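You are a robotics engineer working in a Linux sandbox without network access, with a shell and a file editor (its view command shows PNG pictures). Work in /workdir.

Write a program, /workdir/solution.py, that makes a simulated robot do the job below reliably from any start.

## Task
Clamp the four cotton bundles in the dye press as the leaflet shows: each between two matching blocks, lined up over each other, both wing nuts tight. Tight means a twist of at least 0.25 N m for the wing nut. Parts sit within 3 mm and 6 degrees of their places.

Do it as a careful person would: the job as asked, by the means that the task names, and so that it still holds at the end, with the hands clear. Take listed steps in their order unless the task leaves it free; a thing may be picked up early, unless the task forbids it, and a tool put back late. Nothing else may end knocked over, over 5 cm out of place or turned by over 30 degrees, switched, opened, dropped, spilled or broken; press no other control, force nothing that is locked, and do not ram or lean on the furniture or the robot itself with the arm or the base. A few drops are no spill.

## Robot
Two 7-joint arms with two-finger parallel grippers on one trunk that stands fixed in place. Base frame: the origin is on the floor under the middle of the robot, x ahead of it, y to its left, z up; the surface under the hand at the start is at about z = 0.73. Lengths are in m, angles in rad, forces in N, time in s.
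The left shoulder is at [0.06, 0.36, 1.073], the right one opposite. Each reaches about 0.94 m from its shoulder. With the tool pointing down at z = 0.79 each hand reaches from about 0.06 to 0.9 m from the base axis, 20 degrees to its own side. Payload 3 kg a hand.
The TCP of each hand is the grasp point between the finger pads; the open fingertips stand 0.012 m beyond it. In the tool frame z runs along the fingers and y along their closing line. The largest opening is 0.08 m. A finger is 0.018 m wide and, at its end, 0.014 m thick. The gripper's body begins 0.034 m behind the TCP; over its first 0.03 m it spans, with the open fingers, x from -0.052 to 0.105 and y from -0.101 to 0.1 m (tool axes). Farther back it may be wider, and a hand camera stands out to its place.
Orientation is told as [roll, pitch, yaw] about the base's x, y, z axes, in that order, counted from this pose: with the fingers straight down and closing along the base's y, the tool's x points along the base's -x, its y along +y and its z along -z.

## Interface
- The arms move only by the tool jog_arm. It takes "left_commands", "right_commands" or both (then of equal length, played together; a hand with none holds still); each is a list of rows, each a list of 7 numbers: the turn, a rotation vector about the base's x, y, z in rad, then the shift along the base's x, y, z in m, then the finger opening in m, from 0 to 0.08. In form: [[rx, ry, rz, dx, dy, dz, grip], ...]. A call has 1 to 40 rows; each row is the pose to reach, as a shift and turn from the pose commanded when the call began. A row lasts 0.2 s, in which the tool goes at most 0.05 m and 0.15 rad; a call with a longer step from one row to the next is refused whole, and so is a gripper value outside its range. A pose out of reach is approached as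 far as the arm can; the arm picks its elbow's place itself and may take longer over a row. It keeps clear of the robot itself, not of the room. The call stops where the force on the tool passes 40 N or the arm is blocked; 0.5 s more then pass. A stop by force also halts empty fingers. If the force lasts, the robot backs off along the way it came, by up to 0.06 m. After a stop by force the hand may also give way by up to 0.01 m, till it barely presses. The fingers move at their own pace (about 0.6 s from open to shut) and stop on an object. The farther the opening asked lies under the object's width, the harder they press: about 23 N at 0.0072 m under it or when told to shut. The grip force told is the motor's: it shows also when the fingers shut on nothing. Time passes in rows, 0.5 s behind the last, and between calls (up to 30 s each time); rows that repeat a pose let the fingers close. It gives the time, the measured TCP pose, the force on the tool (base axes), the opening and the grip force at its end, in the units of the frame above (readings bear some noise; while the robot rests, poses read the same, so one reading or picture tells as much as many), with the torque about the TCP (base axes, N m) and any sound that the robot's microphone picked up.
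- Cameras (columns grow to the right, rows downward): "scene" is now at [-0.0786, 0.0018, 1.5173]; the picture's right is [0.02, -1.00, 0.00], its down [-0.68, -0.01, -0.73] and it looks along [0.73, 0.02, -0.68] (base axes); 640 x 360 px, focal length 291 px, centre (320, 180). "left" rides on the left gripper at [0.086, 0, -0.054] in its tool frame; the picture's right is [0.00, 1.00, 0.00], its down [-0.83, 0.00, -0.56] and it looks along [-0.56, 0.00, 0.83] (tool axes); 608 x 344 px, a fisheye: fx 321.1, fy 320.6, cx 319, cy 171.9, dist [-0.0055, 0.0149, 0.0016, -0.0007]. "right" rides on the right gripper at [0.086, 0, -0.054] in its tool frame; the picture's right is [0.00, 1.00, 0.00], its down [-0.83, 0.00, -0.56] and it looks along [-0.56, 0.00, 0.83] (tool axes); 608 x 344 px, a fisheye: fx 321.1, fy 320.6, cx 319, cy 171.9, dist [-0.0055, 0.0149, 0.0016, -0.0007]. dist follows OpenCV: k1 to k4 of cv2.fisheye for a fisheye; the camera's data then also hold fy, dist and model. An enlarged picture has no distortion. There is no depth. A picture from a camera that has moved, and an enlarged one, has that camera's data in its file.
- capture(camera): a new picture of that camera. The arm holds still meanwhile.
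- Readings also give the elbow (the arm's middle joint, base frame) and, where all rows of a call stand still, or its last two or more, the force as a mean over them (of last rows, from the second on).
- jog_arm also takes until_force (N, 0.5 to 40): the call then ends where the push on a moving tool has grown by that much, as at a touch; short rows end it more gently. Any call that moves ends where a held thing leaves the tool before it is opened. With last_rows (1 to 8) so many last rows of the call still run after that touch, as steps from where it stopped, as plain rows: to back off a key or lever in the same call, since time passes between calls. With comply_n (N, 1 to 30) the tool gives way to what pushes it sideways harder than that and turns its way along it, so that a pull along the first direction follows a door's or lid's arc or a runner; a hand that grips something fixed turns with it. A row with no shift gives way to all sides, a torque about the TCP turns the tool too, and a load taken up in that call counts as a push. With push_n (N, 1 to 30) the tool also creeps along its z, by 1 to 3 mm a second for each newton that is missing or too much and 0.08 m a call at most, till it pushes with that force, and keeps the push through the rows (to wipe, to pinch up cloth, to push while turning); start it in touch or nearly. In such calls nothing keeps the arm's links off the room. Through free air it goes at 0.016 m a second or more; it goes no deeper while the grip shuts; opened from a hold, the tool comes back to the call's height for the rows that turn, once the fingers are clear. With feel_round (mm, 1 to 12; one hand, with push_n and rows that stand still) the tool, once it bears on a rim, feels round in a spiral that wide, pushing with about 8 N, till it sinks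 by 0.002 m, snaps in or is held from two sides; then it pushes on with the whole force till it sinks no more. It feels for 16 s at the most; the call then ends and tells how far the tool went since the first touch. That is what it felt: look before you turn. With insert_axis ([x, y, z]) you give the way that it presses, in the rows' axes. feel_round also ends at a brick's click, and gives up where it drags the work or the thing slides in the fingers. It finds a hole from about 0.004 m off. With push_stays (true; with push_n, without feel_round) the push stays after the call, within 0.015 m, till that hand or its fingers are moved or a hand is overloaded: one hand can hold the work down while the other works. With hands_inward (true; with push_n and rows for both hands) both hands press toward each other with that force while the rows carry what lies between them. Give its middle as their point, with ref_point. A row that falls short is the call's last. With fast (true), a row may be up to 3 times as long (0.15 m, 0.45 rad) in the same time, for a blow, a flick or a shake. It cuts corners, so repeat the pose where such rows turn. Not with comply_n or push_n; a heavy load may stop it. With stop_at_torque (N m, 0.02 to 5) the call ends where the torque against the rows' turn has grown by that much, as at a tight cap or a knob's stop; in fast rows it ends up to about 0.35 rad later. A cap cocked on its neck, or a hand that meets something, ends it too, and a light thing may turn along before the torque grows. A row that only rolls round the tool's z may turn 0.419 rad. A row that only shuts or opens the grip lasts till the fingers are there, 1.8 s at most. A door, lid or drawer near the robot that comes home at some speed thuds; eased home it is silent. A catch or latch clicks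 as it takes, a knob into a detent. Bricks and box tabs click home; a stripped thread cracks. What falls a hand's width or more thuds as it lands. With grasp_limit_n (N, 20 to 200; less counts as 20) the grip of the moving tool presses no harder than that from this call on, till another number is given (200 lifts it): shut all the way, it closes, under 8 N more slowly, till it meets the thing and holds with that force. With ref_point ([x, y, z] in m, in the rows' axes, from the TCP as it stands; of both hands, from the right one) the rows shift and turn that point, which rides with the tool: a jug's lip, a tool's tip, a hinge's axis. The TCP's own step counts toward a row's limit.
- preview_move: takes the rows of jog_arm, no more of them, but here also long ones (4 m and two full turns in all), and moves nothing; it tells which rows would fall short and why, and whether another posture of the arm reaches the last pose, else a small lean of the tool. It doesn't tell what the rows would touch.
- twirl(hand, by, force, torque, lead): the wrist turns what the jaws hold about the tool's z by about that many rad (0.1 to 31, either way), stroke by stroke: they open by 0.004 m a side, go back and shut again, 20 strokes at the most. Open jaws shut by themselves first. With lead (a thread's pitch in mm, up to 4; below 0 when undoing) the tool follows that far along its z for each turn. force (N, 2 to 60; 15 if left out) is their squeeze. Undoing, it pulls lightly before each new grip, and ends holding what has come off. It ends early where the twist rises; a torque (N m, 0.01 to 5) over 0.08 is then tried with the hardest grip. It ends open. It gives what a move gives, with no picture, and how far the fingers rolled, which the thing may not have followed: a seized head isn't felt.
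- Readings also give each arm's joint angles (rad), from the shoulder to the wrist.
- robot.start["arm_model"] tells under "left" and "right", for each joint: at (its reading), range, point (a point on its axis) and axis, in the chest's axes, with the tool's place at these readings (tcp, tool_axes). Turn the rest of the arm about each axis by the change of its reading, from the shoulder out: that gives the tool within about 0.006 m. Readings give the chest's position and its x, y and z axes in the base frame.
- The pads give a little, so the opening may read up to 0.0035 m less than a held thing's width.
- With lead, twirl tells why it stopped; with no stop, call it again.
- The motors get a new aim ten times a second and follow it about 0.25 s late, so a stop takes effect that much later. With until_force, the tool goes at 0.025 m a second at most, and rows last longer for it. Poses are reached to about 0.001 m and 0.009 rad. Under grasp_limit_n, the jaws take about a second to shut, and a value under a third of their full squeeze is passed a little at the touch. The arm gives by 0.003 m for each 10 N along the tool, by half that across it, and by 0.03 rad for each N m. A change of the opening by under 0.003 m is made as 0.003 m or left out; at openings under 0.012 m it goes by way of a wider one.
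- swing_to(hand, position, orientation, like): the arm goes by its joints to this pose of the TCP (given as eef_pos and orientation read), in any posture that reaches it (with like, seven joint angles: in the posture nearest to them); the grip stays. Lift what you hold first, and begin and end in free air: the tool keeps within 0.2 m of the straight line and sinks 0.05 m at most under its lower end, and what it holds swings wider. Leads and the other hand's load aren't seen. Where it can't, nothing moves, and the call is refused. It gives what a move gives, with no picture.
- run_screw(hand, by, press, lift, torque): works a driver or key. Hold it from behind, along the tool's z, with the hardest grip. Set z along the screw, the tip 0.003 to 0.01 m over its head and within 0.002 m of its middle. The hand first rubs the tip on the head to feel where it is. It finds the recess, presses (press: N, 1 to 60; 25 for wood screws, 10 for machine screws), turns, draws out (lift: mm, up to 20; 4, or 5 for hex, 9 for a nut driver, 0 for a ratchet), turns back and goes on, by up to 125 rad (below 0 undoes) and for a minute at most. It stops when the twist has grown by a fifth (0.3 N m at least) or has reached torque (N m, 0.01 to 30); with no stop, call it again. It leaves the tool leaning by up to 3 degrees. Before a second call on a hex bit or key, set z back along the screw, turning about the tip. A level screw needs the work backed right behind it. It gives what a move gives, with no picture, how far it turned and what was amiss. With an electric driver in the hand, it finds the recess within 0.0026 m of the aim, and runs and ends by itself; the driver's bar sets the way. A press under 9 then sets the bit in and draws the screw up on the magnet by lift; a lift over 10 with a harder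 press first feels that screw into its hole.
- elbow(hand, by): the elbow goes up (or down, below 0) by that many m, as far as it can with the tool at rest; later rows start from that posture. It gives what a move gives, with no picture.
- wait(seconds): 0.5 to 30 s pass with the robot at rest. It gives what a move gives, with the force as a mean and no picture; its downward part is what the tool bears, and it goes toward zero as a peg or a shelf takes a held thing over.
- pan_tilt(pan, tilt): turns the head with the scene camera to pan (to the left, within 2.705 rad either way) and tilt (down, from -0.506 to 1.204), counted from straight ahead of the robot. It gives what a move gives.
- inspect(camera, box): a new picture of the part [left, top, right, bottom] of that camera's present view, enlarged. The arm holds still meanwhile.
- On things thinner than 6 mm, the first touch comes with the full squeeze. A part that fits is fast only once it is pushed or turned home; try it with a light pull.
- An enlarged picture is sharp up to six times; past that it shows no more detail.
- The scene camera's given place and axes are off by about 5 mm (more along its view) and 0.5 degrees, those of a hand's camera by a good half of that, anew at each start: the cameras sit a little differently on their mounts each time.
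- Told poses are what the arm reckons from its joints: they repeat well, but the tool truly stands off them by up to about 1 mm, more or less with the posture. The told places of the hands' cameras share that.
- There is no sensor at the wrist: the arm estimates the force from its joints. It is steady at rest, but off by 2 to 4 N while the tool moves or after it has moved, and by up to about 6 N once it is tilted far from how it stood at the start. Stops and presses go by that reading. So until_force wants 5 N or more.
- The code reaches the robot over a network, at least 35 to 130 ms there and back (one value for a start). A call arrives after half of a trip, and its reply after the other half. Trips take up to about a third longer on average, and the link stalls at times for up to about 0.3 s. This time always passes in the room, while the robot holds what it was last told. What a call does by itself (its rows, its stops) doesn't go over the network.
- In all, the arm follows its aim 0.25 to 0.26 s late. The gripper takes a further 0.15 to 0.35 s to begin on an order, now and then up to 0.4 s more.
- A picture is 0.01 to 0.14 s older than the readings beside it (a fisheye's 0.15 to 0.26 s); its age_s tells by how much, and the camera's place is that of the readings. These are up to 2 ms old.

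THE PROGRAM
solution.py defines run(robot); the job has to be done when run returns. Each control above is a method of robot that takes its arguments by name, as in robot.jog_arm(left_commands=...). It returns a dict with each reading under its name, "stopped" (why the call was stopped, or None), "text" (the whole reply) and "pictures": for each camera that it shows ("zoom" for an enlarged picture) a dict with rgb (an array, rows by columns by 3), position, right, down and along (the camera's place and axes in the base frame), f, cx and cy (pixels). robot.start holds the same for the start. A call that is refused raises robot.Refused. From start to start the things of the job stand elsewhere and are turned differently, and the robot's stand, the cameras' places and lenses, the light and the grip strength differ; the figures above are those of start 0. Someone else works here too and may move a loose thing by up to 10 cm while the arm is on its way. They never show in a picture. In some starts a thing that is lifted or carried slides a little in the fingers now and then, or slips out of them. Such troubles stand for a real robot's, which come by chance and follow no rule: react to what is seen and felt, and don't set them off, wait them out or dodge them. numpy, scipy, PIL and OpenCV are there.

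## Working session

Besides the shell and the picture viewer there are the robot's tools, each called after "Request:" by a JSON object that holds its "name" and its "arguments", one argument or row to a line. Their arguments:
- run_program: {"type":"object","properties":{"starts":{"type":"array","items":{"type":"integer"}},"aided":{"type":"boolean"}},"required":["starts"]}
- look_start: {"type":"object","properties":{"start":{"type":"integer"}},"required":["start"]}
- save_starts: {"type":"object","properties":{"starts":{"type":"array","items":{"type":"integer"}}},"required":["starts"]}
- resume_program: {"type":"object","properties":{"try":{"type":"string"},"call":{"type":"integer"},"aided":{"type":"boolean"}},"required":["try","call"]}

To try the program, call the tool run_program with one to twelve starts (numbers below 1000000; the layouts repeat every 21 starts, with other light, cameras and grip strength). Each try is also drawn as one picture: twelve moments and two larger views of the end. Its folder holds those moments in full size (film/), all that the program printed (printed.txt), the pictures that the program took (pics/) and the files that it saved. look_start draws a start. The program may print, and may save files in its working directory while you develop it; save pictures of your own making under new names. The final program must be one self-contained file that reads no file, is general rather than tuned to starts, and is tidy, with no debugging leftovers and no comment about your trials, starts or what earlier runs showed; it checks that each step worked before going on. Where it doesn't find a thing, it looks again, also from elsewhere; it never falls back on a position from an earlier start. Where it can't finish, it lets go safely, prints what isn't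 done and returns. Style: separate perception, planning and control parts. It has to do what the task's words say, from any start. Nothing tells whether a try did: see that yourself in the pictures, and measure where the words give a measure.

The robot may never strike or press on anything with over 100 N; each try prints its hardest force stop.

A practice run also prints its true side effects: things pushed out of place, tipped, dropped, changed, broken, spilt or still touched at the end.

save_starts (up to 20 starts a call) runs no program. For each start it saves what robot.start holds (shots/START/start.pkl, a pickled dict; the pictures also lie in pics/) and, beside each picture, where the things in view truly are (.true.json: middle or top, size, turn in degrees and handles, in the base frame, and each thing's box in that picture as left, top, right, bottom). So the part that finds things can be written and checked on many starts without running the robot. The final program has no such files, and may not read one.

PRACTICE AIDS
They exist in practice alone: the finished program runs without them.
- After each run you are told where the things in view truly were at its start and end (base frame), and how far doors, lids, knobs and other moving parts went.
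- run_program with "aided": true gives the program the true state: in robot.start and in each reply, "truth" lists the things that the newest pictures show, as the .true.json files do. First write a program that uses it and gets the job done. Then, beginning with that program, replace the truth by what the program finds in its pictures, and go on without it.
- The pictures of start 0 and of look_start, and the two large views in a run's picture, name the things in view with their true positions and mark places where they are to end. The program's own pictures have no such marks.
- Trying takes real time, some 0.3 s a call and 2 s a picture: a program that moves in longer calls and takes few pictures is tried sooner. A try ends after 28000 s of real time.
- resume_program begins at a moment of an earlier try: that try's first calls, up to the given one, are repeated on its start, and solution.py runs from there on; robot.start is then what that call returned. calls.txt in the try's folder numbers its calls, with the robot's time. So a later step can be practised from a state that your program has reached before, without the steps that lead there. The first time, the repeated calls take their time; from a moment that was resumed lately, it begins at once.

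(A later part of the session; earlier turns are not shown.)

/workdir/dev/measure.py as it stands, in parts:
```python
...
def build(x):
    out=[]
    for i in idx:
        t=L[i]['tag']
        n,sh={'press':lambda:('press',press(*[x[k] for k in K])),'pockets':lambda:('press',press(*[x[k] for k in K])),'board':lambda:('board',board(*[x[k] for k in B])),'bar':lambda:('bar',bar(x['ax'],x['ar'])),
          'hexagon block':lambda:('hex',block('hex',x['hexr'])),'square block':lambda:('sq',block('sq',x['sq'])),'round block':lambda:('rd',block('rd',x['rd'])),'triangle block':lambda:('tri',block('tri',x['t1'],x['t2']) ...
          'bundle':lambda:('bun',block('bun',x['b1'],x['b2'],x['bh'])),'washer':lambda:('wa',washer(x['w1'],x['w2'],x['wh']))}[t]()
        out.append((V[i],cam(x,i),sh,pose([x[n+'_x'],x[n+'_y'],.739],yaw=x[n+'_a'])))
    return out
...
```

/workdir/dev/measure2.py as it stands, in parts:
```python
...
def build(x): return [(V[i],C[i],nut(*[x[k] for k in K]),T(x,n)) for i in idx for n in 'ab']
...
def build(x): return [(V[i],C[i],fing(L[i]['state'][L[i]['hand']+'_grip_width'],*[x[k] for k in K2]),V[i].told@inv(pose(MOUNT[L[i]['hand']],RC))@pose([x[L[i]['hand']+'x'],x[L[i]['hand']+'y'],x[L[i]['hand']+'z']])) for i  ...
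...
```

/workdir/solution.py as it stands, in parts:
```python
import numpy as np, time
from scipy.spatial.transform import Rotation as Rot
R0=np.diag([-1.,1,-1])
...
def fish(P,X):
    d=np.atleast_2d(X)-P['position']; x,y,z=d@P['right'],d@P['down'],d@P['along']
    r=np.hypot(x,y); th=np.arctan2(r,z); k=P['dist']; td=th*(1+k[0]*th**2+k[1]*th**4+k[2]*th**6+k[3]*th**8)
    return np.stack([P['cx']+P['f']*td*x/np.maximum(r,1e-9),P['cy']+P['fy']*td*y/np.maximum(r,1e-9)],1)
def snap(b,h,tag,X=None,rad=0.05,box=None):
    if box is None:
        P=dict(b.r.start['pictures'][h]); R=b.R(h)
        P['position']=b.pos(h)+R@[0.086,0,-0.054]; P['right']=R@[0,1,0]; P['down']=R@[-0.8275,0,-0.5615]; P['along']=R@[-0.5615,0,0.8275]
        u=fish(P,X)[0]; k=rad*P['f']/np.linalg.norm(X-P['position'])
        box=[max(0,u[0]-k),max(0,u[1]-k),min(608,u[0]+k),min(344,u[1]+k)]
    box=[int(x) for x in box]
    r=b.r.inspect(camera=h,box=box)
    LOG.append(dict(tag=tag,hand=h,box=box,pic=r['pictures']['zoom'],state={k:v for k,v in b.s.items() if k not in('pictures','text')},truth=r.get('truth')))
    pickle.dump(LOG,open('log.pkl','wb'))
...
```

```bash
cd /workdir
cat > src/00_head.py <<'EOF'
"""Clamp four cotton bundles in the dye press, in the order of its leaflet.

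The file has five parts: geometry and the models of the parts, perception (pictures to poses),
planning (poses to grips, paths and places), control (arm moves) and the job that joins them.
Poses are 4 x 4 matrices in the robot's base frame; a part's origin is the middle of its underside.
"""
from dataclasses import dataclass, field

import cv2
import numpy as np
from numpy.linalg import inv, norm
from scipy.spatial.transform import Rotation

# ======================================================================================
# Geometry
# ======================================================================================

EYE = np.eye(4)
UP = np.array([0.0, 0.0, 1.0])
DOWN = np.diag([-1.0, 1.0, -1.0, 1.0])  # the tool's axes with its fingers down, at yaw 0


def pose(position=(0, 0, 0), yaw=0.0, turn=None):
    """A pose from a position and either a yaw or a rotation vector."""
    result = np.eye(4)
    result[:3, :3] = cv2.Rodrigues(np.array([0, 0, yaw] if turn is None else turn, float))[0]
    result[:3, 3] = position
    return result


def apply(frame, points):
    return np.asarray(points) @ frame[:3, :3].T + frame[:3, 3]


def moved(frame, change):
    """The pose after a shift and a turn about its own origin, both in the outer axes."""
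    result = pose(turn=change[3:6]) @ frame
    result[:3, 3] = frame[:3, 3] + change[:3]
    return result


def raised(frame, height):
    return pose(UP * height) @ frame


def at_height(frame, z):
    return raised(frame, z - frame[2, 3])


def turn_of(frame):
    return Rotation.from_matrix(frame[:3, :3]).as_rotvec()


def yaw_of(frame):
    return np.arctan2(frame[1, 0] - frame[0, 1], frame[0, 0] + frame[1, 1])


def tilt_of(frame):
    return np.arccos(np.clip(frame[2, 2], -1, 1))


def levelled(frame):
    return pose(frame[:3, 3], yaw_of(frame))


def wrap(angle, period=2 * np.pi):
    return (angle + period / 2) % period - period / 2


def unit(vectors):
    return vectors / np.maximum(norm(vectors, axis=-1, keepdims=True), 1e-12)


def heading(angle):
    return np.stack([np.cos(angle), np.sin(angle)], -1)


def rectangle(length, width):
    return np.array([[1, -1], [1, 1], [-1, 1], [-1, -1]]) * [length / 2, width / 2]


def polygon(radius, corners):
    return radius * heading(np.arange(corners) * 2 * np.pi / corners)


def cut_triangle(to_side, to_corner):
    """A triangle with its corners cut off; one cut corner points along y."""
    normals = heading(np.radians(-90 + 60 * np.arange(7)))
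    offsets = np.array([to_side, to_corner] * 4)
    return np.array([np.linalg.solve(normals[i:i + 2], offsets[i:i + 2]) for i in range(6)])


def with_z(points, z):
    points = np.asarray(points, float)
    return np.concatenate([points, np.full(points.shape[:-1] + (1,), z)], -1)


def grid(*axes):
    return np.stack(np.meshgrid(*axes, indexing="ij"), -1).reshape(-1, len(axes))


def box_gap(points, half_sizes):
    """Distance of points from a box about the origin; below 0 inside it."""
    over = np.abs(points) - half_sizes
    return norm(np.maximum(over, 0), axis=-1) + np.minimum(over.max(-1), 0)


class Shape:
    """A body made of convex prisms, with sample points along the edges that a camera can see."""

    def __init__(self, step):
        self.step = step
        self.solids, self.corners = [], []
        self.points, self.tangents = np.zeros((0, 3)), np.zeros((0, 3))
        self.faces, self.sharp = np.zeros((0, 2, 3)), np.zeros(0, bool)

    def edge(self, start, end, faces, sharp=True, frame=EYE):
        count = max(1, round(norm(end - start) / self.step))
        along = (np.arange(count)[:, None] + 0.5) / count
        turn = frame[:3, :3].T
        self.points = np.r_[self.points, apply(frame, start + along * (end - start))]
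        self.tangents = np.r_[self.tangents, [unit(end - start) @ turn] * count]
        self.faces = np.r_[self.faces, [np.array(faces) @ turn] * count]
        self.sharp = np.r_[self.sharp, [sharp] * count]
        return self

    def prism(self, outline, low, high, frame=EYE, edges=True):
        under, over = with_z(outline, low), with_z(outline, high)
        sides = unit(np.cross(np.roll(under, -1, 0) - under, UP))
        for i in range(len(outline) if edges else 0):
            j = (i + 1) % len(outline)
            self.edge(under[i], under[j], (sides[i], -UP), frame=frame)
            self.edge(over[i], over[j], (sides[i], UP), frame=frame)
            self.edge(under[j], over[j], (sides[i], sides[j]), sides[i] @ sides[j] < 0.85, frame)
        planes = np.r_[np.c_[sides, -(sides * under).sum(1)], [[0, 0, 1, -high], [0, 0, -1, low]]]
        self.solids.append(planes @ inv(frame))
        self.corners.append(apply(frame, np.r_[under, over]))
        return self

    def box(self, x, y, z):
        """A plain box between the given limits; it only hides and blocks things."""
        outline = rectangle(abs(x[1] - x[0]), abs(y[1] - y[0])) + [np.mean(x), np.mean(y)]
        return self.prism(outline, *z, edges=False)

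    def rim(self, outline, z, face=UP):
        corners = with_z(outline, z)
        for start, end in zip(corners, np.roll(corners, -1, 0)):
            self.edge(start, end, (face, face))
        return self

    def gap(self, points):
        """A lower bound on how far the nearest of the points is from the body."""
        return min((points @ planes[:, :3].T + planes[:, 3]).max(1).min() for planes in self.solids)

    def hides(self, points, eye, grown):
        """Which points lie behind the body, grown by that much, as seen from the eye."""
        hidden = np.zeros(len(points), bool)
        for planes in self.solids:
            start = points @ planes[:, :3].T + planes[:, 3] - grown
            end = planes[:, :3] @ eye + planes[:, 3] - grown
            cross = start / np.where(start == end, 1e-12, start - end)
            enter = np.where(start > 0, np.where(end > 0, 2, cross), 0).max(1)
            leave = np.where((start <= 0) & (end > 0), cross, 1).min(1)
            hidden |= enter < leave
        return hidden

    def visible(self, eye):
        """Indices of the edge samples that show from the eye."""
        facing = (self.faces @ (eye - self.points)[:, :, None])[:, :, 0] > 0
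        shown = np.flatnonzero(np.where(self.sharp, facing.any(1), facing[:, 0] != facing[:, 1]))
        return shown[~self.hides(self.points[shown], eye, -0.0002)]


EOF
cat > src/10_parts.py <<'EOF'
# ======================================================================================
# Models of the parts and of the hand
# ======================================================================================

TABLE_Z = 0.73
MAT_THICKNESS = 0.009
MAT_Z = TABLE_Z + MAT_THICKNESS
MAT_SIZE = np.array([0.36, 0.90])

BASE_SIZE = np.array([0.26, 0.09])
BASE_TOP = 0.026
ROD_X, ROD_TOP = 0.108, 0.157
POCKET_X, POCKET_DEPTH, POCKET_PLAY = 0.042, 0.005, 0.0008
THREAD_PITCH = 0.00125
HUB_HEIGHT, HUB_RADIUS = 0.011, 0.0085
WING = np.array([[0.007, 0.0019], [0.0158, 0.0051], [0.0208, 0.019], [0.015, 0.0218], [0.0075, 0.0109]])
WING_TIP = WING[2]
ON_SIDE = pose(turn=(np.pi / 2, 0, 0))
NUT_LYING = pose((0, HUB_HEIGHT, 0.0078)) @ ON_SIDE  # a nut on its side, its hub toward y

FINGER_TIP = 0.012
MAX_OPENING = 0.08
CAMERA_AT = np.array([0.086, 0.0, -0.054])


@dataclass(eq=False)
class Grip:
    tool: np.ndarray  # the tool's pose in the part's frame
    width: float


@dataclass(eq=False)
class Kind:
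    name: str
    shape: Shape
    outline: np.ndarray
    height: float
    folds: int  # in how many turns about its axis it looks the same
    grips: list

    @property
    def radius(self):
        return norm(self.outline, axis=1).max()

    @property
    def is_round(self):
        return self.folds > 6

    def turns(self):
        return [pose(yaw=2 * np.pi * k / self.folds) for k in range(self.folds)]


def top_grips(width, tips_at, aside=0.0, back=0.0):
    """The two grips from above across a part's y, the fingertips that far over its underside."""
    return [Grip(pose((0, aside, tips_at + FINGER_TIP), yaw) @ DOWN @ pose((-back, 0, 0)), width)
            for yaw in (0, np.pi)]


def block_kind(name, outline, folds):
    low, high = outline[:, 1].min(), outline[:, 1].max()
    grips = top_grips(high - low, POCKET_DEPTH + 0.001, aside=(high + low) / 2)
    return Kind(name, Shape(0.002).prism(outline, 0, 0.014), outline, 0.014, folds, grips)


def board_kind(name, height, pockets):
    outline = rectangle(0.26, 0.056)
    shape = Shape(0.003).prism(outline, 0, height)
    for rim in pockets + [polygon(0.0047, 12) + [x, 0] for x in (-ROD_X, ROD_X)]:
        shape.rim(rim, height)
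    return Kind(name, shape, outline, height, 1 if pockets else 2, top_grips(0.056, 0.002, back=0.010))


def base_kind():
    outline = rectangle(*BASE_SIZE)
    shape = Shape(0.003).prism(outline, 0.008, BASE_TOP).prism(outline, 0, 0.008, edges=False)
    shape.rim(polygon(0.024 + POCKET_PLAY / np.cos(np.pi / 6), 6) + [POCKET_X, 0], BASE_TOP)
    shape.rim(cut_triangle(0.0162 + POCKET_PLAY, 0.024 + POCKET_PLAY) - [POCKET_X, 0], BASE_TOP)
    shape.step = 0.006
    for x in (-ROD_X, ROD_X):
        shape.prism(polygon(0.004, 12) + [x, 0], BASE_TOP, ROD_TOP - 0.0005)
    return Kind("press base", shape, outline, BASE_TOP, 1, [])


def washer_kind():
    outline = polygon(0.013, 40)
    shape = Shape(0.0015).prism(outline, 0, 0.008).rim(polygon(0.0045, 20), 0.008)
    return Kind("washer", shape, outline, 0.008, 24, top_grips(0.026, 0.0015)[:1])


def nut_kind():
    bore = polygon(0.0044, 12)
    shape = Shape(0.0015).prism(polygon(HUB_RADIUS, 28), 0, HUB_HEIGHT)
    shape.rim(bore, HUB_HEIGHT).rim(bore, 0, -UP)
    for yaw in (0, np.pi):
        shape.prism(WING, -0.0017, 0.0017, pose(yaw=yaw) @ ON_SIDE)
    outline = rectangle(2 * WING_TIP[0], 2 * HUB_RADIUS)
    return Kind("wing nut", shape, outline, WING[:, 1].max(), 2, top_grips(2 * HUB_RADIUS, 0.002))


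def bundle_kind():
    outline = rectangle(0.0555, 0.0555)
    return Kind("cotton bundle", Shape(0.002).prism(outline, 0.001, 0.0175), outline, 0.018, 4,
                top_grips(0.0555, 0.004))


TRIANGLE = block_kind("triangle block", cut_triangle(0.0162, 0.024), 3)
HEXAGON = block_kind("hexagon block", polygon(0.024, 6), 6)
SQUARE = block_kind("square block", rectangle(0.038, 0.038), 4)
ROUND = block_kind("round block", polygon(0.021, 48), 24)
BLOCKS = (TRIANGLE, HEXAGON, SQUARE, ROUND)
BOARD = board_kind("middle board", 0.012, [rectangle(*[0.038 + 2 * POCKET_PLAY] * 2) + [POCKET_X, 0],
                                           polygon(0.021 + POCKET_PLAY, 40) - [POCKET_X, 0]])
BAR = board_kind("clamp bar", 0.014, [])
BASE, BUNDLE, WASHER, NUT = base_kind(), bundle_kind(), washer_kind(), nut_kind()
MAT = Shape(0.01).prism(rectangle(*MAT_SIZE), -MAT_THICKNESS, 0, edges=False).rim(rectangle(*MAT_SIZE), 0)
ROD_TIP = Shape(0.001).prism(polygon(0.0039, 24), -0.02, -0.001, edges=True)


@dataclass(eq=False)
class Part:
    kind: Kind
    pose: np.ndarray

    @property
    def body(self):
        return self.kind.shape, self.pose

    @property
    def middle(self):
        return apply(self.pose, UP * self.kind.height / 2)


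def leaflet():
    """The parts in the leaflet's order, each with its place in the frame of the press base."""
    steps, z = [], BASE_TOP
    for blocks, cover in (((TRIANGLE, HEXAGON), BOARD), ((ROUND, SQUARE), BAR)):
        z -= POCKET_DEPTH
        for pair in (blocks, (BUNDLE, BUNDLE), blocks):
            steps += [Part(kind, pose((x, 0, z))) for kind, x in zip(pair, (-POCKET_X, POCKET_X))]
            z += pair[0].height
        steps.append(Part(cover, pose((0, 0, z))))
        z += cover.height
    for kind in (WASHER, NUT):
        steps += [Part(kind, pose((x, 0, z))) for x in (-ROD_X, ROD_X)]
        z += kind.height
    return steps


def finger_boxes(opening):
    """Limits along the tool's x, y and z of boxes that enclose the fingers."""
    sections = (((-0.009, 0.009), (0, 0.0148), (-0.006, FINGER_TIP)),
                ((-0.010, 0.010), (0.007, 0.021), (-0.016, -0.006)),
                ((-0.011, 0.011), (0.007, 0.027), (-0.036, -0.016)))
    return [(x, side * (opening / 2 + np.array(y)), z) for side in (-1, 1) for x, y, z in sections]


HAND_BOXES = (((-0.023, 0.023), (-0.102, 0.102), (-0.064, -0.034)),   # palm
              ((-0.033, 0.033), (-0.104, 0.104), (-0.105, -0.064)),   # gripper body
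              ((-0.054, -0.023), (-0.040, 0.040), (-0.105, -0.034)),  # bracket
              ((0.068, 0.105), (-0.020, 0.020), (-0.100, -0.034)),    # camera
              ((0.020, 0.080), (-0.012, 0.012), (-0.110, -0.062)),    # camera arm
              ((-0.048, 0.090), (-0.050, 0.050), (-0.200, -0.105)))   # wrist


def hand_shape(opening):
    """The hand as its own camera sees it: it hides things, and the pads show clear edges."""
    shape = Shape(0.001)
    for limits in finger_boxes(opening) + [HAND_BOXES[0]]:
        shape.box(*limits)
    front = [[0.00875, 0.003, 0.0102], [0.00875, 0.0095, 0.0102], [0.00875, 0.0095, -0.00545],
             [0.00875, 0.003, -0.00545]]
    top = [[0.00875, 0.0081, -0.0058], [-0.0076, 0.0079, -0.006], [-0.0076, 0.003, -0.006]]
    for side in (-1, 1):
        for line in (front, top):
            corners = (np.array(line) + [0, opening / 2, 0]) * [1, side, 1]
            for start, end in zip(corners, corners[1:]):
                shape.edge(start, end, [unit(CAMERA_AT)] * 2)
    return shape


EOF
cat > src/20_perception.py <<'EOF'
# ======================================================================================
# Perception
# ======================================================================================

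def camera_pose(picture):
    axes = np.stack([picture["right"], picture["down"], picture["along"]], 1)
    return pose(picture["position"], turn=Rotation.from_matrix(axes).as_rotvec())


def sample(image, pixels):
    return cv2.remap(image, pixels.astype(np.float32), None, cv2.INTER_LINEAR,
                     borderMode=cv2.BORDER_REPLICATE)


class View:
    """A picture without distortion, its camera's pose and the bodies that stand before the lens."""

    def __init__(self, picture, correction=EYE, hiders=()):
        self.rgb = cv2.GaussianBlur(picture["rgb"].astype(np.float32), (0, 0), 0.8)
        self.size = np.array(self.rgb.shape[1::-1])
        self.focal = picture["f"]
        self.centre = np.array([picture["cx"], picture["cy"]]) - 0.5
        self.pose = camera_pose(picture) @ correction
        self.eye = self.pose[:3, 3]
        self.hiders = list(hiders)
        self._edge_maps = {}

    def project(self, points):
        local = (points - self.eye) @ self.pose[:3, :3]
        return self.centre + self.focal * local[..., :2] / np.maximum(local[..., 2:], 1e-3)

    def shows(self, points):
        pixels = self.project(points)
        return ((pixels > 3) & (pixels < self.size - 4)).all(-1)

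    def along_rays(self, points, z):
        """Where the lines of sight through the points meet the level z."""
        rays = points - self.eye
        return self.eye + rays * (z - self.eye[2]) / np.minimum(rays[..., 2:], -1e-3)

    def on_level(self, pixels, z):
        return self.along_rays(apply(self.pose, with_z((pixels - self.centre) / self.focal, 1)), z)

    def pixel_size(self, points):
        return max(np.median((points - self.eye) @ self.pose[:3, 2]), 0.02) / self.focal

    def outline(self, shape, frame, hiders):
        """The edge samples of a body that show here: their indices, pixels and normals."""
        shown = shape.visible(apply(inv(frame), self.eye))
        points = apply(frame, shape.points[shown])
        clear = self.shows(points)
        for other, place in self.hiders + list(hiders):
            back = inv(place)
            clear[clear] = ~other.hides(apply(back, points[clear]), apply(back, self.eye), 0.001)
        shown, points = shown[clear], points[clear]
        pixels = self.project(points)
        along = unit(self.project(points + 1e-4 * shape.tangents[shown] @ frame[:3, :3].T) - pixels)
        return shown, pixels, along[:, ::-1] * [-1, 1]

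    def edge_maps(self, shrink):
        """How clearly the shrunk picture has an edge at each pixel, for eight directions."""
        if shrink not in self._edge_maps:
            small = cv2.resize(self.rgb, None, fx=1 / shrink, fy=1 / shrink, interpolation=cv2.INTER_AREA)
            across, down = (cv2.Sobel(small, -1, *order, scale=1 / 8) for order in ((1, 0), (0, 1)))
            light = cv2.blur(small.mean(2), (3, 3)) + 25
            slopes = np.array([norm(c * across + s * down, axis=2) / light
                               for c, s in heading(np.arange(8) * np.pi / 8).astype(np.float32)])
            slopes = np.maximum(slopes - np.roll(slopes, 4, 0), 0)
            self._edge_maps[shrink] = np.array([cv2.GaussianBlur(s / (s + 0.08), (0, 0), 0.7) for s in slopes])
        return self._edge_maps[shrink]

    def nearest_edges(self, pixels, normals, reach):
        """For each pixel the way along its normal to the likeliest edge; nan where there is none."""
        ways = np.arange(-np.ceil(reach) - 1.5, np.ceil(reach) + 1.6, 0.5)
        lines = pixels[:, None] + ways[:, None] * normals[:, None]
        sideways = (normals[:, ::-1] * [1, -1])[:, None]
        colours = sum(sample(self.rgb, lines + k * sideways) for k in (-2, -1, 0, 1, 2)) / 5
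        slope = norm(colours[:, 4:] - colours[:, :-4], axis=2) / 2
        before, here, after = slope[:, :-2], slope[:, 1:-1], slope[:, 2:]
        contrast = here / (colours[:, 3:-3].mean(2) + 25)
        merit = (contrast / (contrast + 0.08) * np.exp(-1.4 * (ways[3:-3] / reach) ** 2)
                 * ((here > before) & (here >= after) & (contrast > 0.025)))
        best = np.arange(len(pixels)), merit.argmax(1)
        fine = 0.25 * (before - after)[best] / np.minimum((before - 2 * here + after)[best], -1e-9)
        return np.where(merit[best] > 0, ways[3:-3][best[1]] + fine, np.nan)


@dataclass
class Fit:
    """A body's pose, how many of its edge samples could show and how many lie on edges."""
    pose: np.ndarray
    shown: int
    met: int

    @property
    def support(self):
        return self.met / max(self.shown, 25)

    @property
    def evidence(self):
        return self.met - 0.55 * self.shown


def adjust(scene, spread, reaches):
    """Find the numbers for which the edges of a scene lie best on the edges in its pictures.

    scene(numbers) lists (view, shape, pose, hiders); spread tells how far from 0 each number may
    be expected. Edges are sought within each of the reaches in turn. Gives the numbers and the fits.
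    """
    spread = np.maximum(spread, 1e-7)
    numbers = np.zeros(len(spread))
    for reach in reaches:
        matches = []
        for view, shape, frame, hiders in scene(numbers):
            shown, pixels, normals = view.outline(shape, frame, hiders)
            points, ways, size = shape.points[shown], np.zeros(0), 1.0
            if len(shown):
                size = view.pixel_size(apply(frame, points))
                ways = view.nearest_edges(pixels, normals, max(2.5, reach / size))
            found = ~np.isnan(ways)
            targets = pixels[found] + ways[found, None] * normals[found]
            matches.append((points[found], targets, normals[found] / max(0.6, 0.0002 / size), len(shown)))

        def misses(values):
            return [((view.project(apply(frame, points)) - targets) * normals).sum(1)
                    for (view, _, frame, _), (points, targets, normals, _) in zip(scene(values), matches)]

        miss = np.concatenate(misses(numbers))
        slopes = np.stack([np.concatenate(misses(numbers + 1e-6 * axis)) - miss
                           for axis in np.eye(len(numbers))], 1) / 1e-6
        shares = np.concatenate([np.full(len(m[0]), min(1, 80 / max(m[3], 1))) for m in matches])
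        change = np.zeros(len(numbers))
        for slack in np.geomspace(max(1.0, reach / 0.0004), 1, 6):
            weights = shares / (1 + ((miss + slopes @ change) / slack) ** 2)
            change = -np.linalg.solve(slopes.T @ (weights[:, None] * slopes) + np.diag(spread ** -2.0),
                                      slopes.T @ (weights * miss) + numbers / spread ** 2)
        numbers = numbers + change
    return numbers, [Fit(sight[2], match[3], int((np.abs(miss) < 2).sum()))
                     for sight, match, miss in zip(scene(numbers), matches, misses(numbers))]


def search(view, shape, guesses, span, hiders=(), axes=EYE[:2, :3]):
    """Slide each guessed pose over the span along two axes; gives them best first."""
    size = view.pixel_size(guesses[0][:3, 3])
    shrink = max(1, round(span / 8 / size))
    maps = view.edge_maps(shrink)
    count = min(10, int(np.ceil(span / size / shrink)))
    shifts = grid(*[np.linspace(-span, span, 2 * count + 1)] * 2) @ axes
    ranked = []
    for guess in guesses:
        shown, _, normals = view.outline(shape, guess, hiders)
        if len(shown) < 12:
            continue
        some = slice(None, None, 1 + len(shown) // 220)
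        directions = np.round(np.arctan2(normals[some, 1], normals[some, 0]) * 8 / np.pi).astype(int) % 8
        pixels = view.project(apply(guess, shape.points[shown[some]]) + shifts[:, None])
        cells = np.clip((pixels + 0.5) / shrink, 0, np.array(maps.shape[:0:-1]) - 1).astype(int)
        scores = maps[directions, cells[..., 1], cells[..., 0]].mean(1)
        ranked.append((scores.max(), pose(shifts[scores.argmax()]) @ guess))
    return [frame for _, frame in sorted(ranked, key=lambda entry: -entry[0])]


RESTING = (0.005, 0.005, 0.0003, 0.003, 0.003, 0.2)
UNSURE = (0.005, 0.005, 0.003, 0.1, 0.1, 0.2)


def locate(view, shape, guesses, span, spread=RESTING, hiders=(), axes=EYE[:2, :3], tries=2):
    """The best fit of a body near one of the guessed poses."""
    fits = [Fit(guesses[0], 100, 0)]
    for start in search(view, shape, guesses, span, hiders, axes)[:tries]:
        reaches = (max(0.0015, span / 5), 0.0015, 0.001, 0.0006)
        fits += adjust(lambda x: [(view, shape, moved(start, x), hiders)], spread, reaches)[1]
    return max(fits, key=lambda fit: fit.support)


def swivelled(frame, angles):
    return [moved(frame, (0, 0, 0, 0, 0, angle)) for angle in angles]


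def tints(rgb):
    """Log ratios of red and blue to green, which shade leaves much as they are, and log green."""
    logs = np.log(rgb + 6)
    return np.stack([logs[..., 0] - logs[..., 1], logs[..., 2] - logs[..., 1], logs[..., 1]], -1)


def find_mat(view):
    """The pose of the green mat, its x pointing away from the robot; None if it isn't in view."""
    tint = tints(view.rgb)
    green = ((tint[..., 0] < -0.25) & (tint[..., 1] < 0.2)).astype(np.uint8)
    green = cv2.morphologyEx(green, cv2.MORPH_OPEN, np.ones((2, 2), np.uint8))
    count, labels, stats, _ = cv2.connectedComponentsWithStats(green, connectivity=4)
    if count < 2:
        return None
    pixels = np.argwhere(labels == 1 + stats[1:, cv2.CC_STAT_AREA].argmax())[:, ::-1]
    middle, sides, angle = cv2.minAreaRect(view.on_level(pixels, MAT_Z)[:, :2].astype(np.float32))
    if np.abs(np.sort(sides) / MAT_SIZE - 1).max() > 0.25:
        return None
    return pose((*middle, MAT_Z), wrap(np.radians(angle + 90 * (sides[0] > sides[1])), np.pi))


def resting_poses(kind, spot, mat):
    """The ways in which a part may lie about that spot: on the mat, beside it or across its edge."""
    local = apply(inv(mat), (*spot, MAT_Z))[:2]
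    over = np.abs(local) - MAT_SIZE / 2
    outward = mat[:3, over.argmax()] * np.sign(local[over.argmax()])
    reach = min(kind.radius, 0.03)
    ways = []
    if over.max() < 0.008:
        ways.append(pose((*spot, MAT_Z)))
    if over.max() > reach - 0.012:
        ways.append(pose((*spot, TABLE_Z)))
    if -0.014 < over.max() < reach + 0.006:
        for past in (0.15 * reach, 0.6 * reach):
            tilt = np.arcsin(MAT_THICKNESS / (reach + past))
            ways.append(pose((*spot, MAT_Z - past * np.sin(tilt)), turn=tilt * np.cross(UP, outward)))
    return ways


@dataclass
class Blob:
    middle: np.ndarray
    radius: float  # of the largest disc that it holds
    length: float  # of its core
    axis: float


class Clutter:
    """A map, on and around the mat, of what a view shows to be neither mat nor table."""

    CELL = 0.001
    LEVEL = MAT_Z + 0.006
    LOW, HIGH = -MAT_SIZE / 2 - [0, 0.12], MAT_SIZE / 2 + [0.04, 0.12]

    def __init__(self, view, mat):
        self.view, self.mat = view, mat
        axes = [np.arange(low, high, self.CELL) for low, high in zip(self.LOW, self.HIGH)]
        local = grid(*axes).reshape(len(axes[0]), -1, 2)
        points = apply(mat, with_z(local, 0))
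        tint = tints(sample(view.rgb, view.project(points)))
        outside, shown = box_gap(local, MAT_SIZE / 2), view.shows(points)
        on_mat, on_table = shown & (outside < -0.003), shown & (outside > 0.012)
        green = np.median(tint[on_mat], axis=0)
        self.mask = (on_mat & (tint[..., 0] > green[0] + 0.27)).astype(np.uint8)
        if on_table.any():
            change = tint - np.median(tint[on_table], axis=0)
            self.mask |= on_table & ((norm(change[..., :2], axis=-1) > 0.12) | (change[..., 2] < -0.9))
        self.mask = cv2.morphologyEx(self.mask, cv2.MORPH_CLOSE, np.ones((3, 3), np.uint8))
        _, labels, stats, _ = cv2.connectedComponentsWithStats(1 - self.mask, connectivity=4)
        self.mask[(stats[:, cv2.CC_STAT_AREA] * self.CELL ** 2 < 0.002)[labels]] = 1
        self.whole, self.shade = self.mask.copy(), tint[..., 2] - green[2]
        self.judged = on_mat | on_table
        for body in view.hiders:
            self.erase(body, 0.012)

    def cells(self, points):
        local = apply(inv(self.mat), self.view.along_rays(points, MAT_Z))[..., :2]
        return np.clip((local - self.LOW) / self.CELL, -9999, 9999)[..., ::-1].round().astype(np.int32)

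    def silhouette(self, body):
        shape, frame = body
        image = np.zeros_like(self.mask)
        for corners in shape.corners:
            cv2.fillConvexPoly(image, cv2.convexHull(self.cells(apply(frame, corners))), 1)
        return image

    def filled(self, body):
        """The share of a body's silhouette that the map bears out."""
        inside = (self.silhouette(body) > 0) & self.judged
        return self.whole[inside].mean() if inside.any() else 0.0

    def erase(self, body, margin=0.004):
        size = 2 * round(margin / self.CELL) + 1
        self.mask[cv2.dilate(self.silhouette(body), np.ones((size, size), np.uint8)) > 0] = 0

    def blobs(self):
        """What is left on the map, thickest first; the caller erases what it makes out."""
        for _ in range(60):
            depth = cv2.distanceTransform(np.pad(self.mask, 1), cv2.DIST_L2, 5)[1:-1, 1:-1]
            peak = np.unravel_index(depth.argmax(), depth.shape)
            radius = float(depth[peak])
            if radius * self.CELL < 0.0025:
                return
            labels = cv2.connectedComponents((depth > 0.72 * radius).astype(np.uint8))[1]
            core = labels == labels[peak]
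            points = apply(self.mat, with_z(np.argwhere(core) * self.CELL + self.LOW, 0))
            middle = points.mean(0)
            axis = np.linalg.svd((points - middle).T @ (points - middle))[0][:, 0]
            yield Blob(middle, radius * self.CELL, np.ptp(points @ axis), np.arctan2(axis[1], axis[0]))
            if self.mask[peak]:
                self.mask[cv2.distanceTransform((~core).astype(np.uint8), cv2.DIST_L2, 5) < radius] = 0


def likely_kinds(blob):
    if blob.length > 0.13:
        return (BASE,) if blob.radius > 0.042 else (BOARD, BAR) if blob.radius > 0.022 else ()
    sizes = (((BUNDLE,), 0.023, 0.05), (BLOCKS, 0.014, 0.034), ((WASHER,), 0.003, 0.02), ((NUT,), 0, 0.016))
    return [kind for kinds, least, most in sizes if least < blob.radius < most for kind in kinds]


def fit_blob(view, blob, kind, mat, hiders):
    """The best fit of that kind of part to a blob."""
    spot = view.along_rays(blob.middle, MAT_Z + kind.height / 2)[:2]
    if kind.radius > 0.1:
        yaws = blob.axis + np.add.outer((0, np.pi)[:3 - kind.folds], (-0.04, -0.02, 0, 0.02, 0.04)).ravel()
    else:
        yaws = [0] if kind.is_round else np.arange(0, 2 * np.pi / kind.folds - 0.01, np.pi / 18)
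    attitudes = [[pose(yaw=yaw) for yaw in yaws]]
    if kind is NUT:
        attitudes.append([pose(yaw=yaw) @ NUT_LYING for yaw in np.arange(36) * np.pi / 18])
    fits = []
    for rest in resting_poses(kind, spot, mat):
        spread = UNSURE if tilt_of(rest) > 0.01 else RESTING
        fits += [locate(view, kind.shape, [rest @ turn for turn in turns], 0.014, spread, hiders)
                 for turns in attitudes]
    return max(fits, key=lambda fit: fit.support - 0.08 * (0.1 < tilt_of(fit.pose) < 1.2))


def is_found(kind, fit):
    return fit.support > (0.5 if kind is NUT else 0.6)


class Eyes:
    """The three cameras, with what has been learnt about how they sit on their mounts."""

    def __init__(self, link):
        self.link = link
        self.lenses = dict(link.robot.start["pictures"])
        self.mounts = {hand: inv(link.tool(hand)) @ camera_pose(self.lenses[hand]) for hand in HANDS}
        self.corrections = {camera: EYE for camera in self.lenses}

    def turn_head(self, pan, tilt):
        self.link.call("pan_tilt", pan=float(pan), tilt=float(tilt))
        self.lenses["scene"] = self.link.call("capture", camera="scene")["pictures"]["scene"]

    def box_around(self, camera, points):
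        """The part of a camera's picture that holds the points."""
        lens = self.lenses[camera]
        frame = self.link.tool(camera) @ self.mounts[camera] if camera in HANDS else camera_pose(lens)
        local = apply(inv(frame @ self.corrections[camera]), points)
        off_axis = np.arctan2(norm(local[:, :2], axis=1), local[:, 2])
        spread = off_axis if "dist" in lens else np.tan(np.minimum(off_axis, 1.4))
        pixels = lens["f"] * spread[:, None] * unit(local[:, :2]) + [lens["cx"], lens["cy"]]
        size = np.array(lens["rgb"].shape[1::-1])
        half = np.maximum(np.ptp(pixels, axis=0), size / 7) / 2
        middle = np.clip((pixels.min(0) + pixels.max(0)) / 2, 20 - half, size - 20 + half)
        return [int(v) for v in np.r_[np.maximum(middle - half, 0), np.minimum(middle + half + 1, size)]]

    def look(self, camera, points):
        """An enlarged view of the points."""
        reply = self.link.call("inspect", camera=camera, box=self.box_around(camera, np.array(points)))
        picture, hiders = reply["pictures"]["zoom"], []
        if camera in HANDS:
            hiders = [(hand_shape(self.link.width(camera)), camera_pose(picture) @ inv(self.mounts[camera]))]
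        return View(picture, self.corrections[camera], hiders)

    def look_at(self, camera, *bodies, margin=0.01):
        corners = np.concatenate([apply(frame, np.concatenate(shape.corners)) for shape, frame in bodies])
        return self.look(camera, (corners[:, None] + with_z(rectangle(2, 2) * margin, 0)).reshape(-1, 3))

    def mat(self):
        """The mat's pose; the head turns to other sides if it isn't in view."""
        for head in (None, (0, 0.75), (0.5, 0.75), (-0.5, 0.75), (0, 1.1), (0, 0.4)):
            if head:
                self.turn_head(*head)
            picture = self.link.call("capture", camera="scene")["pictures"]["scene"]
            rough = find_mat(View(picture, self.corrections["scene"]))
            if rough is not None:
                view = self.look_at("scene", (MAT, rough))
                fit = locate(view, MAT, swivelled(rough, (-0.02, -0.01, 0, 0.01, 0.02)), 0.03,
                             (0.01, 0.01, 0.005, 0.01, 0.01, 0.05))
                if fit.support > 0.6:
                    return pose(view.along_rays(fit.pose[:3, 3], MAT_Z), yaw_of(fit.pose))
        return None

    def survey(self, camera, mat, known=(), wanted=None):
        """The parts that a camera sees on and around the mat, apart from the known bodies."""
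        clutter = Clutter(self.look(camera, apply(mat, with_z(rectangle(*MAT_SIZE + [0.04, 0.12]), 0))), mat)
        for body in known:
            clutter.erase(body)
        views, parts = [], []
        for blob in clutter.blobs():
            kinds = [kind for kind in likely_kinds(blob) if wanted is None or kind in wanted]
            if not kinds:
                continue
            half = (0.15, 0.07) if blob.length > 0.13 else (0.05, 0.05)
            around = apply(pose(blob.middle, blob.axis), with_z(2 * rectangle(*half), 0))
            view = next((view for view in views if view.shows(around).all()), None)
            if view is None:
                view = self.look(camera, around)
                views.append(view)
            found = []
            for kind in kinds:
                fit = fit_blob(view, blob, kind, mat, known)
                if is_found(kind, fit) and clutter.filled((kind.shape, fit.pose)) > (0.15 if kind is NUT else 0.8):
                    found.append((fit.evidence * kind.shape.step, Part(kind, fit.pose)))
            if found:
                part = max(found, key=lambda entry: entry[0])[1]
                clutter.erase(part.body)
                if all(norm(part.middle - other.middle) > 0.015 for other in parts):
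                    parts.append(part)
        return parts

    def calibrate(self, finger_views, press_views):
        """Learn how the cameras sit, from the open fingers and from the press seen by all of them.

        finger_views has a view for each hand; press_views lists (camera, view, the press's pose as
        that view shows it). Gives the press's pose, or None if the pictures don't agree.
        """
        cameras = list(self.corrections)
        fingers = {}
        for hand, view in finger_views.items():
            (shape, tool), view.hiders = view.hiders[0], []
            guesses = [pose(depth * unit(tool[:3, 3] - view.eye)) @ tool for depth in np.arange(-4, 5) * 0.0015]
            fit = locate(view, shape, guesses, 0.008, (0.004,) * 3 + (0.004,) * 3, axes=view.pose[:3, :2].T)
            if fit.support < 0.6:
                return None
            fingers[hand] = shape, tool, fit.pose
        sights = [(hand, finger_views[hand], *fingers[hand]) for hand in fingers]
        first = at_height(levelled(press_views[0][2]), MAT_Z)
        sights += [(camera, view, BASE.shape, None, seen) for camera, view, seen in press_views]

        def scene(numbers):
            blocks = numbers.reshape(-1, 6)
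            listed = []
            for (camera, view, shape, tool, _), noise in zip(sights, blocks[4:]):
                true = moved(moved(first, blocks[3]), noise) if tool is None else tool
                seeming = view.pose @ inv(view.pose @ moved(EYE, blocks[cameras.index(camera)])) @ true
                listed.append((view, shape, seeming, ()))
            return listed

        spread = np.concatenate(
            [(0.003,) * 3 + (0.005,) * 3 if camera in HANDS else (0.007,) * 3 + (0.009,) * 3 for camera in cameras]
            + [(0.02, 0.02, 0.0002, 0, 0, 0.1)] + [(0.0005,) * 3 + (0.001,) * 3] * len(sights))

        def mismatch(numbers):
            pixels = [view.project(apply(seeming, shape.points[::9])) - view.project(apply(sight[4], shape.points[::9]))
                      for (view, shape, seeming, _), sight in zip(scene(numbers * spread), sights)]
            return np.r_[np.concatenate(pixels).ravel() / 2, numbers]

        start = least_squares(mismatch, np.zeros(len(spread)), max_nfev=8).x * spread
        numbers, fits = adjust(lambda x: scene(start + x), spread, (0.001, 0.0008, 0.0006))
        if min(fit.support for fit in fits) < 0.55:
            return None
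        blocks = (start + numbers).reshape(-1, 6)
        for camera, block in zip(cameras, blocks):
            self.corrections[camera] = self.corrections[camera] @ moved(EYE, block)
        return moved(first, blocks[3])


EOF
sed -i 's/^from scipy.spatial.transform import Rotation/from scipy.optimize import least_squares\nfrom scipy.spatial.transform import Rotation/' src/00_head.py
sed -i 's/^FINGER_TIP = 0.012/HANDS = ("left", "right")\nSIDE = {"left": 1, "right": -1}\nFINGER_TIP = 0.012/' src/10_parts.py
cat > src/30_planning.py <<'EOF'
# ======================================================================================
# Planning
# ======================================================================================

UPPER_ARM, FOREARM, WRIST_OFFSET, TOOL_LENGTH = 0.3266, 0.3928, 0.088, 0.207
EASY_STRETCH, FULL_STRETCH = 0.706, 0.712
WRIST_MIDDLE, WRIST_RANGE = 0.785, 2.86
OVER_RODS = MAT_Z + ROD_TOP + 0.04


def shoulder(hand):
    return np.array([0.06, 0.36 * SIDE[hand], 1.073])


def bearing(hand, point):
    x, y = point[:2] - shoulder(hand)[:2]
    return np.arctan2(y, x)


def tool_pose(position, yaw, lean=(0, 0, 0)):
    """The tool pointing down at that yaw, then leant by a level rotation vector."""
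    return pose(position, turn=lean) @ pose(yaw=yaw) @ DOWN


def yaw_and_lean(hand, tool):
    """The reverse of tool_pose, with the yaw counted so that it lies in the wrist's range."""
    middle = bearing(hand, tool[:3, 3]) - SIDE[hand] * WRIST_MIDDLE
    yaw = middle + wrap(yaw_of(tool @ DOWN) - middle)
    return yaw, turn_of(tool @ DOWN @ pose(yaw=-yaw))


def posture(hand, tool):
    """With the elbow up: the wrist's distance from the shoulder, its roll off the middle, its bend."""
    axis, root = tool[:3, 2], shoulder(hand)
    flange, elbow = tool[:3, 3] - TOOL_LENGTH * axis, root
    for _ in range(3):
        outward = unit(flange - elbow - axis * (axis @ (flange - elbow)))
        wrist = flange - WRIST_OFFSET * outward
        stretch, line = norm(wrist - root), unit(wrist - root)
        along = min(UPPER_ARM, (stretch ** 2 + UPPER_ARM ** 2 - FOREARM ** 2) / (2 * stretch))
        elbow = root + along * line + np.sqrt(max(0, UPPER_ARM ** 2 - along ** 2)) * unit(UP - line * line[2])
    roll = np.arctan2(-outward @ tool[:3, 1], -outward @ tool[:3, 0])
    forearm = unit(wrist - elbow)
    return stretch, wrap(roll + SIDE[hand] * WRIST_MIDDLE), np.arctan2(forearm @ outward, forearm @ axis)


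def reaches(hand, tool, limit=EASY_STRETCH, past_range=-0.1):
    """Whether the arm can take this pose; by its elbow the wrist gets a little past its range."""
    stretch, roll, bend = posture(hand, tool)
    return 0.25 < stretch < limit and abs(roll) < WRIST_RANGE + past_range and bend > 0.1


def parking(hand):
    return tool_pose((0.40, 0.56 * SIDE[hand], 0.98), -0.3 * SIDE[hand])


def lookout(hand, point, yaw, height, slant=0.45):
    """A tool pose in reach whose camera sees the point from that high, about that far off plumb."""
    tool = tool_pose((0, 0, 0), yaw)
    tool[:3, 3] = point - apply(tool, CAMERA_AT + height * np.array([-np.tan(slant), 0, 1]))
    while posture(hand, tool)[0] > EASY_STRETCH - 0.005:
        tool[:2, 3] -= 0.01 * heading(bearing(hand, tool[:3, 3]))
    return tool


EOF
cat > src/40_control.py <<'EOF'
# ======================================================================================
# Control
# ======================================================================================

class Trouble(Exception):
    """A step didn't go as planned; after a new look it can be tried again."""


class Link:
    """The robot and its latest readings."""

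    def __init__(self, robot):
        self.robot = robot
        self.readings = dict(robot.start)

    def call(self, name, **arguments):
        try:
            reply = getattr(self.robot, name)(**arguments)
        except self.robot.Refused as refusal:
            raise Trouble(f"{name} was refused: {refusal}") from refusal
        self.readings.update(reply)
        return reply

    def tool(self, hand):
        turn = Rotation.from_euler("xyz", self.readings[hand + "_orientation"]).as_rotvec()
        return pose(self.readings[hand + "_eef_pos"], turn=turn) @ DOWN

    def width(self, hand):
        return self.readings[hand + "_grip_width"]


class Arm:
    """One arm. Rows count from the commanded pose, so that pose is kept here as the aim."""

    def __init__(self, link, hand):
        self.link, self.hand = link, hand
        self.aim = link.tool(hand)
        self.opening = min(MAX_OPENING, link.width(hand))

    @property
    def tool(self):
        return self.link.tool(self.hand)

    @property
    def width(self):
        return self.link.width(self.hand)

    @property
    def force(self):
        return np.array(self.link.readings[self.hand + "_contact_force"])

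    @property
    def torque(self):
        return self.link.readings[self.hand + "_ft_torque"][2]

    def path(self, targets, step, turn_step):
        """Poses, one for each row, that lead from the aim through the targets."""
        poses, start = [], self.aim
        for target in targets:
            (yaw0, lean0), (yaw1, lean1) = yaw_and_lean(self.hand, start), yaw_and_lean(self.hand, target)
            shift = target[:3, 3] - start[:3, 3]
            turn = abs(yaw1 - yaw0) + 1.8 * norm(lean1 - lean0)
            count = int(np.ceil(max(norm(shift) / step, turn / turn_step, 1)))
            poses += [tool_pose(start[:3, 3] + s * shift, yaw0 + s * (yaw1 - yaw0), lean0 + s * (lean1 - lean0))
                      for s in np.arange(1, count + 1) / count]
            start = target
        return poses

    def jog(self, rows, **options):
        rows = [[float(value) for value in (*row, self.opening)] for row in rows]
        return self.link.call("jog_arm", **{self.hand + "_commands": rows}, **options)["stopped"]

    def follow(self, poses, **options):
        """Go through the poses; gives why the arm stopped short, or None."""
        while poses:
            rows, start = [], self.aim
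            for frame in poses[:40]:
                turn = turn_of(frame @ inv(start))
                if norm(turn) > 2.95:
                    break
                rows.append(np.r_[turn, frame[:3, 3] - start[:3, 3]])
            stopped = self.jog(rows, **options)
            self.aim, poses = poses[len(rows) - 1], poses[len(rows):]
            miss = inv(self.aim) @ self.tool
            if stopped or norm(miss[:3, 3]) > 0.008 or norm(turn_of(miss)) > 0.06:
                self.aim = self.tool
                if stopped and "row's line" in stopped and norm(rows[-1][:3]) < 0.01:
                    line = unit(rows[-1][3:])
                    self.aim = pose(line * (line @ (self.tool[:3, 3] - start[:3, 3]))) @ start
                return stopped or "the arm fell short of its aim"
        return None

    def move(self, *targets, step=0.045, turn_step=0.14, **options):
        """Go through free air and come to rest."""
        stopped = self.follow(self.path(targets, step, turn_step) + [targets[-1]], **options)
        if stopped:
            raise Trouble(stopped)

    def steady(self):
        """In free air: let the reckoned aim drift toward the measured pose, so that errors fade."""
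        self.aim = moved(self.aim, 0.25 * np.r_[(self.tool - self.aim)[:3, 3], turn_of(self.tool @ inv(self.aim))])

    def feel(self, target, force=7.0, creep=0.004):
        """Go straight to the target, the last bit slowly; gives whether it touched on the way."""
        way = target[:3, 3] - self.aim[:3, 3]
        poses = self.path([pose(-min(creep, norm(way)) * unit(way)) @ target], 0.005, 0.05)
        poses += [pose(-left * unit(way)) @ target for left in np.arange(0, min(creep, norm(way)), 0.001)[::-1]]
        stopped = self.follow(poses, until_force=force)
        if stopped and "force" not in stopped:
            raise Trouble(stopped)
        return bool(stopped)

    def grip(self, opening):
        self.opening = float(np.clip(opening, 0, MAX_OPENING))
        self.jog([np.zeros(6)])


EOF
cat > src/50_job.py <<'EOF'
# ======================================================================================
# The job
# ======================================================================================

class Job:
    def __init__(self, robot):
        self.link = Link(robot)
        self.eyes = Eyes(self.link)
        self.arms = {hand: Arm(self.link, hand) for hand in HANDS}

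    def park(self, *hands):
        for hand in hands or HANDS:
            arm = self.arms[hand]
            if norm(arm.aim - parking(hand)) > 0.03:
                arm.move(at_height(arm.aim, max(arm.aim[2, 3], OVER_RODS)), parking(hand))

    def get_bearings(self):
        self.park()
        mat = self.eyes.mat()
        press = self.eyes.survey("scene", mat, wanted=[BASE])[0].pose
        fingers, sights = {}, []
        loose = (0.01, 0.01, 0.005, 0.01, 0.01, 0.05)
        for hand in HANDS:
            arm = self.arms[hand]
            arm.opening = MAX_OPENING
            for turn in (0.0, 1.6):
                middle = apply(press, UP * BASE_TOP)
                arm.move(lookout(hand, middle, bearing(hand, middle) - SIDE[hand] * (turn - 0.4), 0.30))
                view = self.eyes.look_at(hand, (BASE.shape, press))
                fit = locate(view, BASE.shape, swivelled(press, (-0.02, 0, 0.02)), 0.03, loose)
                print(hand, fit.support)
                sights.append((hand, view, fit.pose))
            fingers[hand] = self.eyes.look(hand, apply(arm.tool, hand_shape(MAX_OPENING).points))
            self.park(hand)
        view = self.eyes.look_at("scene", (BASE.shape, press))
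        sights.append(("scene", view, locate(view, BASE.shape, [press], 0.005, loose).pose))
        self.press = self.eyes.calibrate(fingers, sights)
        self.mat = self.eyes.mat()
        self.parts = self.eyes.survey("scene", self.mat, [(BASE.shape, self.press)])


def run(robot):
    Job(robot).get_bearings()
EOF
cat > dev/rec.py <<'EOF'

# ---- dev: recorder
import pickle, time
class Rec:
    def __init__(s, robot):
        s.r=robot; s.start=robot.start; s.Refused=robot.Refused; s.n=0; s.f=open('rec.pkl','wb'); pickle.dump(dict(robot.start),s.f); s.truth=robot.start.get('truth')
    def __getattr__(s,name):
        def f(**kw):
            s.n+=1; r=getattr(s.r,name)(**kw); o=dict(r)
            o['pictures']={c:{**p,'rgb':cv2.imencode('.png',p['rgb'],[cv2.IMWRITE_PNG_COMPRESSION,1])[1]} for c,p in r['pictures'].items()}
            pickle.dump((name,kw,o),s.f); s.f.flush()
            if r.get('truth'): s.truth=r['truth']
            return r
        return f
EOF
cat > dev/t_survey.py <<'EOF'
def report(job,truth):
    out=[]
    for p in job.parts+[Part(BASE,job.press)]:
        c=apply(p.pose,[0,0.0039 if p.kind is TRIANGLE else 0,0])
        t=min(truth,key=lambda t:norm(np.array(t['centre'][:2])-c[:2])); d=c[:2]-t['centre'][:2]
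        if norm(d)<0.015: out.append((norm(d)*1000,0 if p.kind.is_round else abs(np.degrees(wrap(yaw_of(p.pose)-np.radians(t['yaw']),2*np.pi/p.kind.folds))),p.kind.name not in t['name']))
        else: print('  ',p.kind.name,np.round(p.middle,3),round(tilt_of(p.pose),2),end=';')
    print('\nparts',len(job.parts),'max mm/deg/wrong',np.round(np.max(out,0),1),'press',np.round(out[-1],1))
def run(robot):
    t=time.process_time(); job=Job(Rec(robot) if not hasattr(robot,'replay') else robot); job.get_bearings(); report(job,robot.start['truth']); print('cpu',round(time.process_time()-t))
    return job
EOF
cat > build.sh <<'EOF'
#!/bin/bash
cd /workdir; cat src/*.py > solution.py
if [ -n "$1" ]; then cat dev/rec.py "$@" >> solution.py; fi
python3 -c "import solution"
EOF
chmod +x build.sh; ./build.sh dev/t_survey.py; df -h /workdir | tail -1
```

```text
/dev/vda        252G  1.5G   80G   2% /
```

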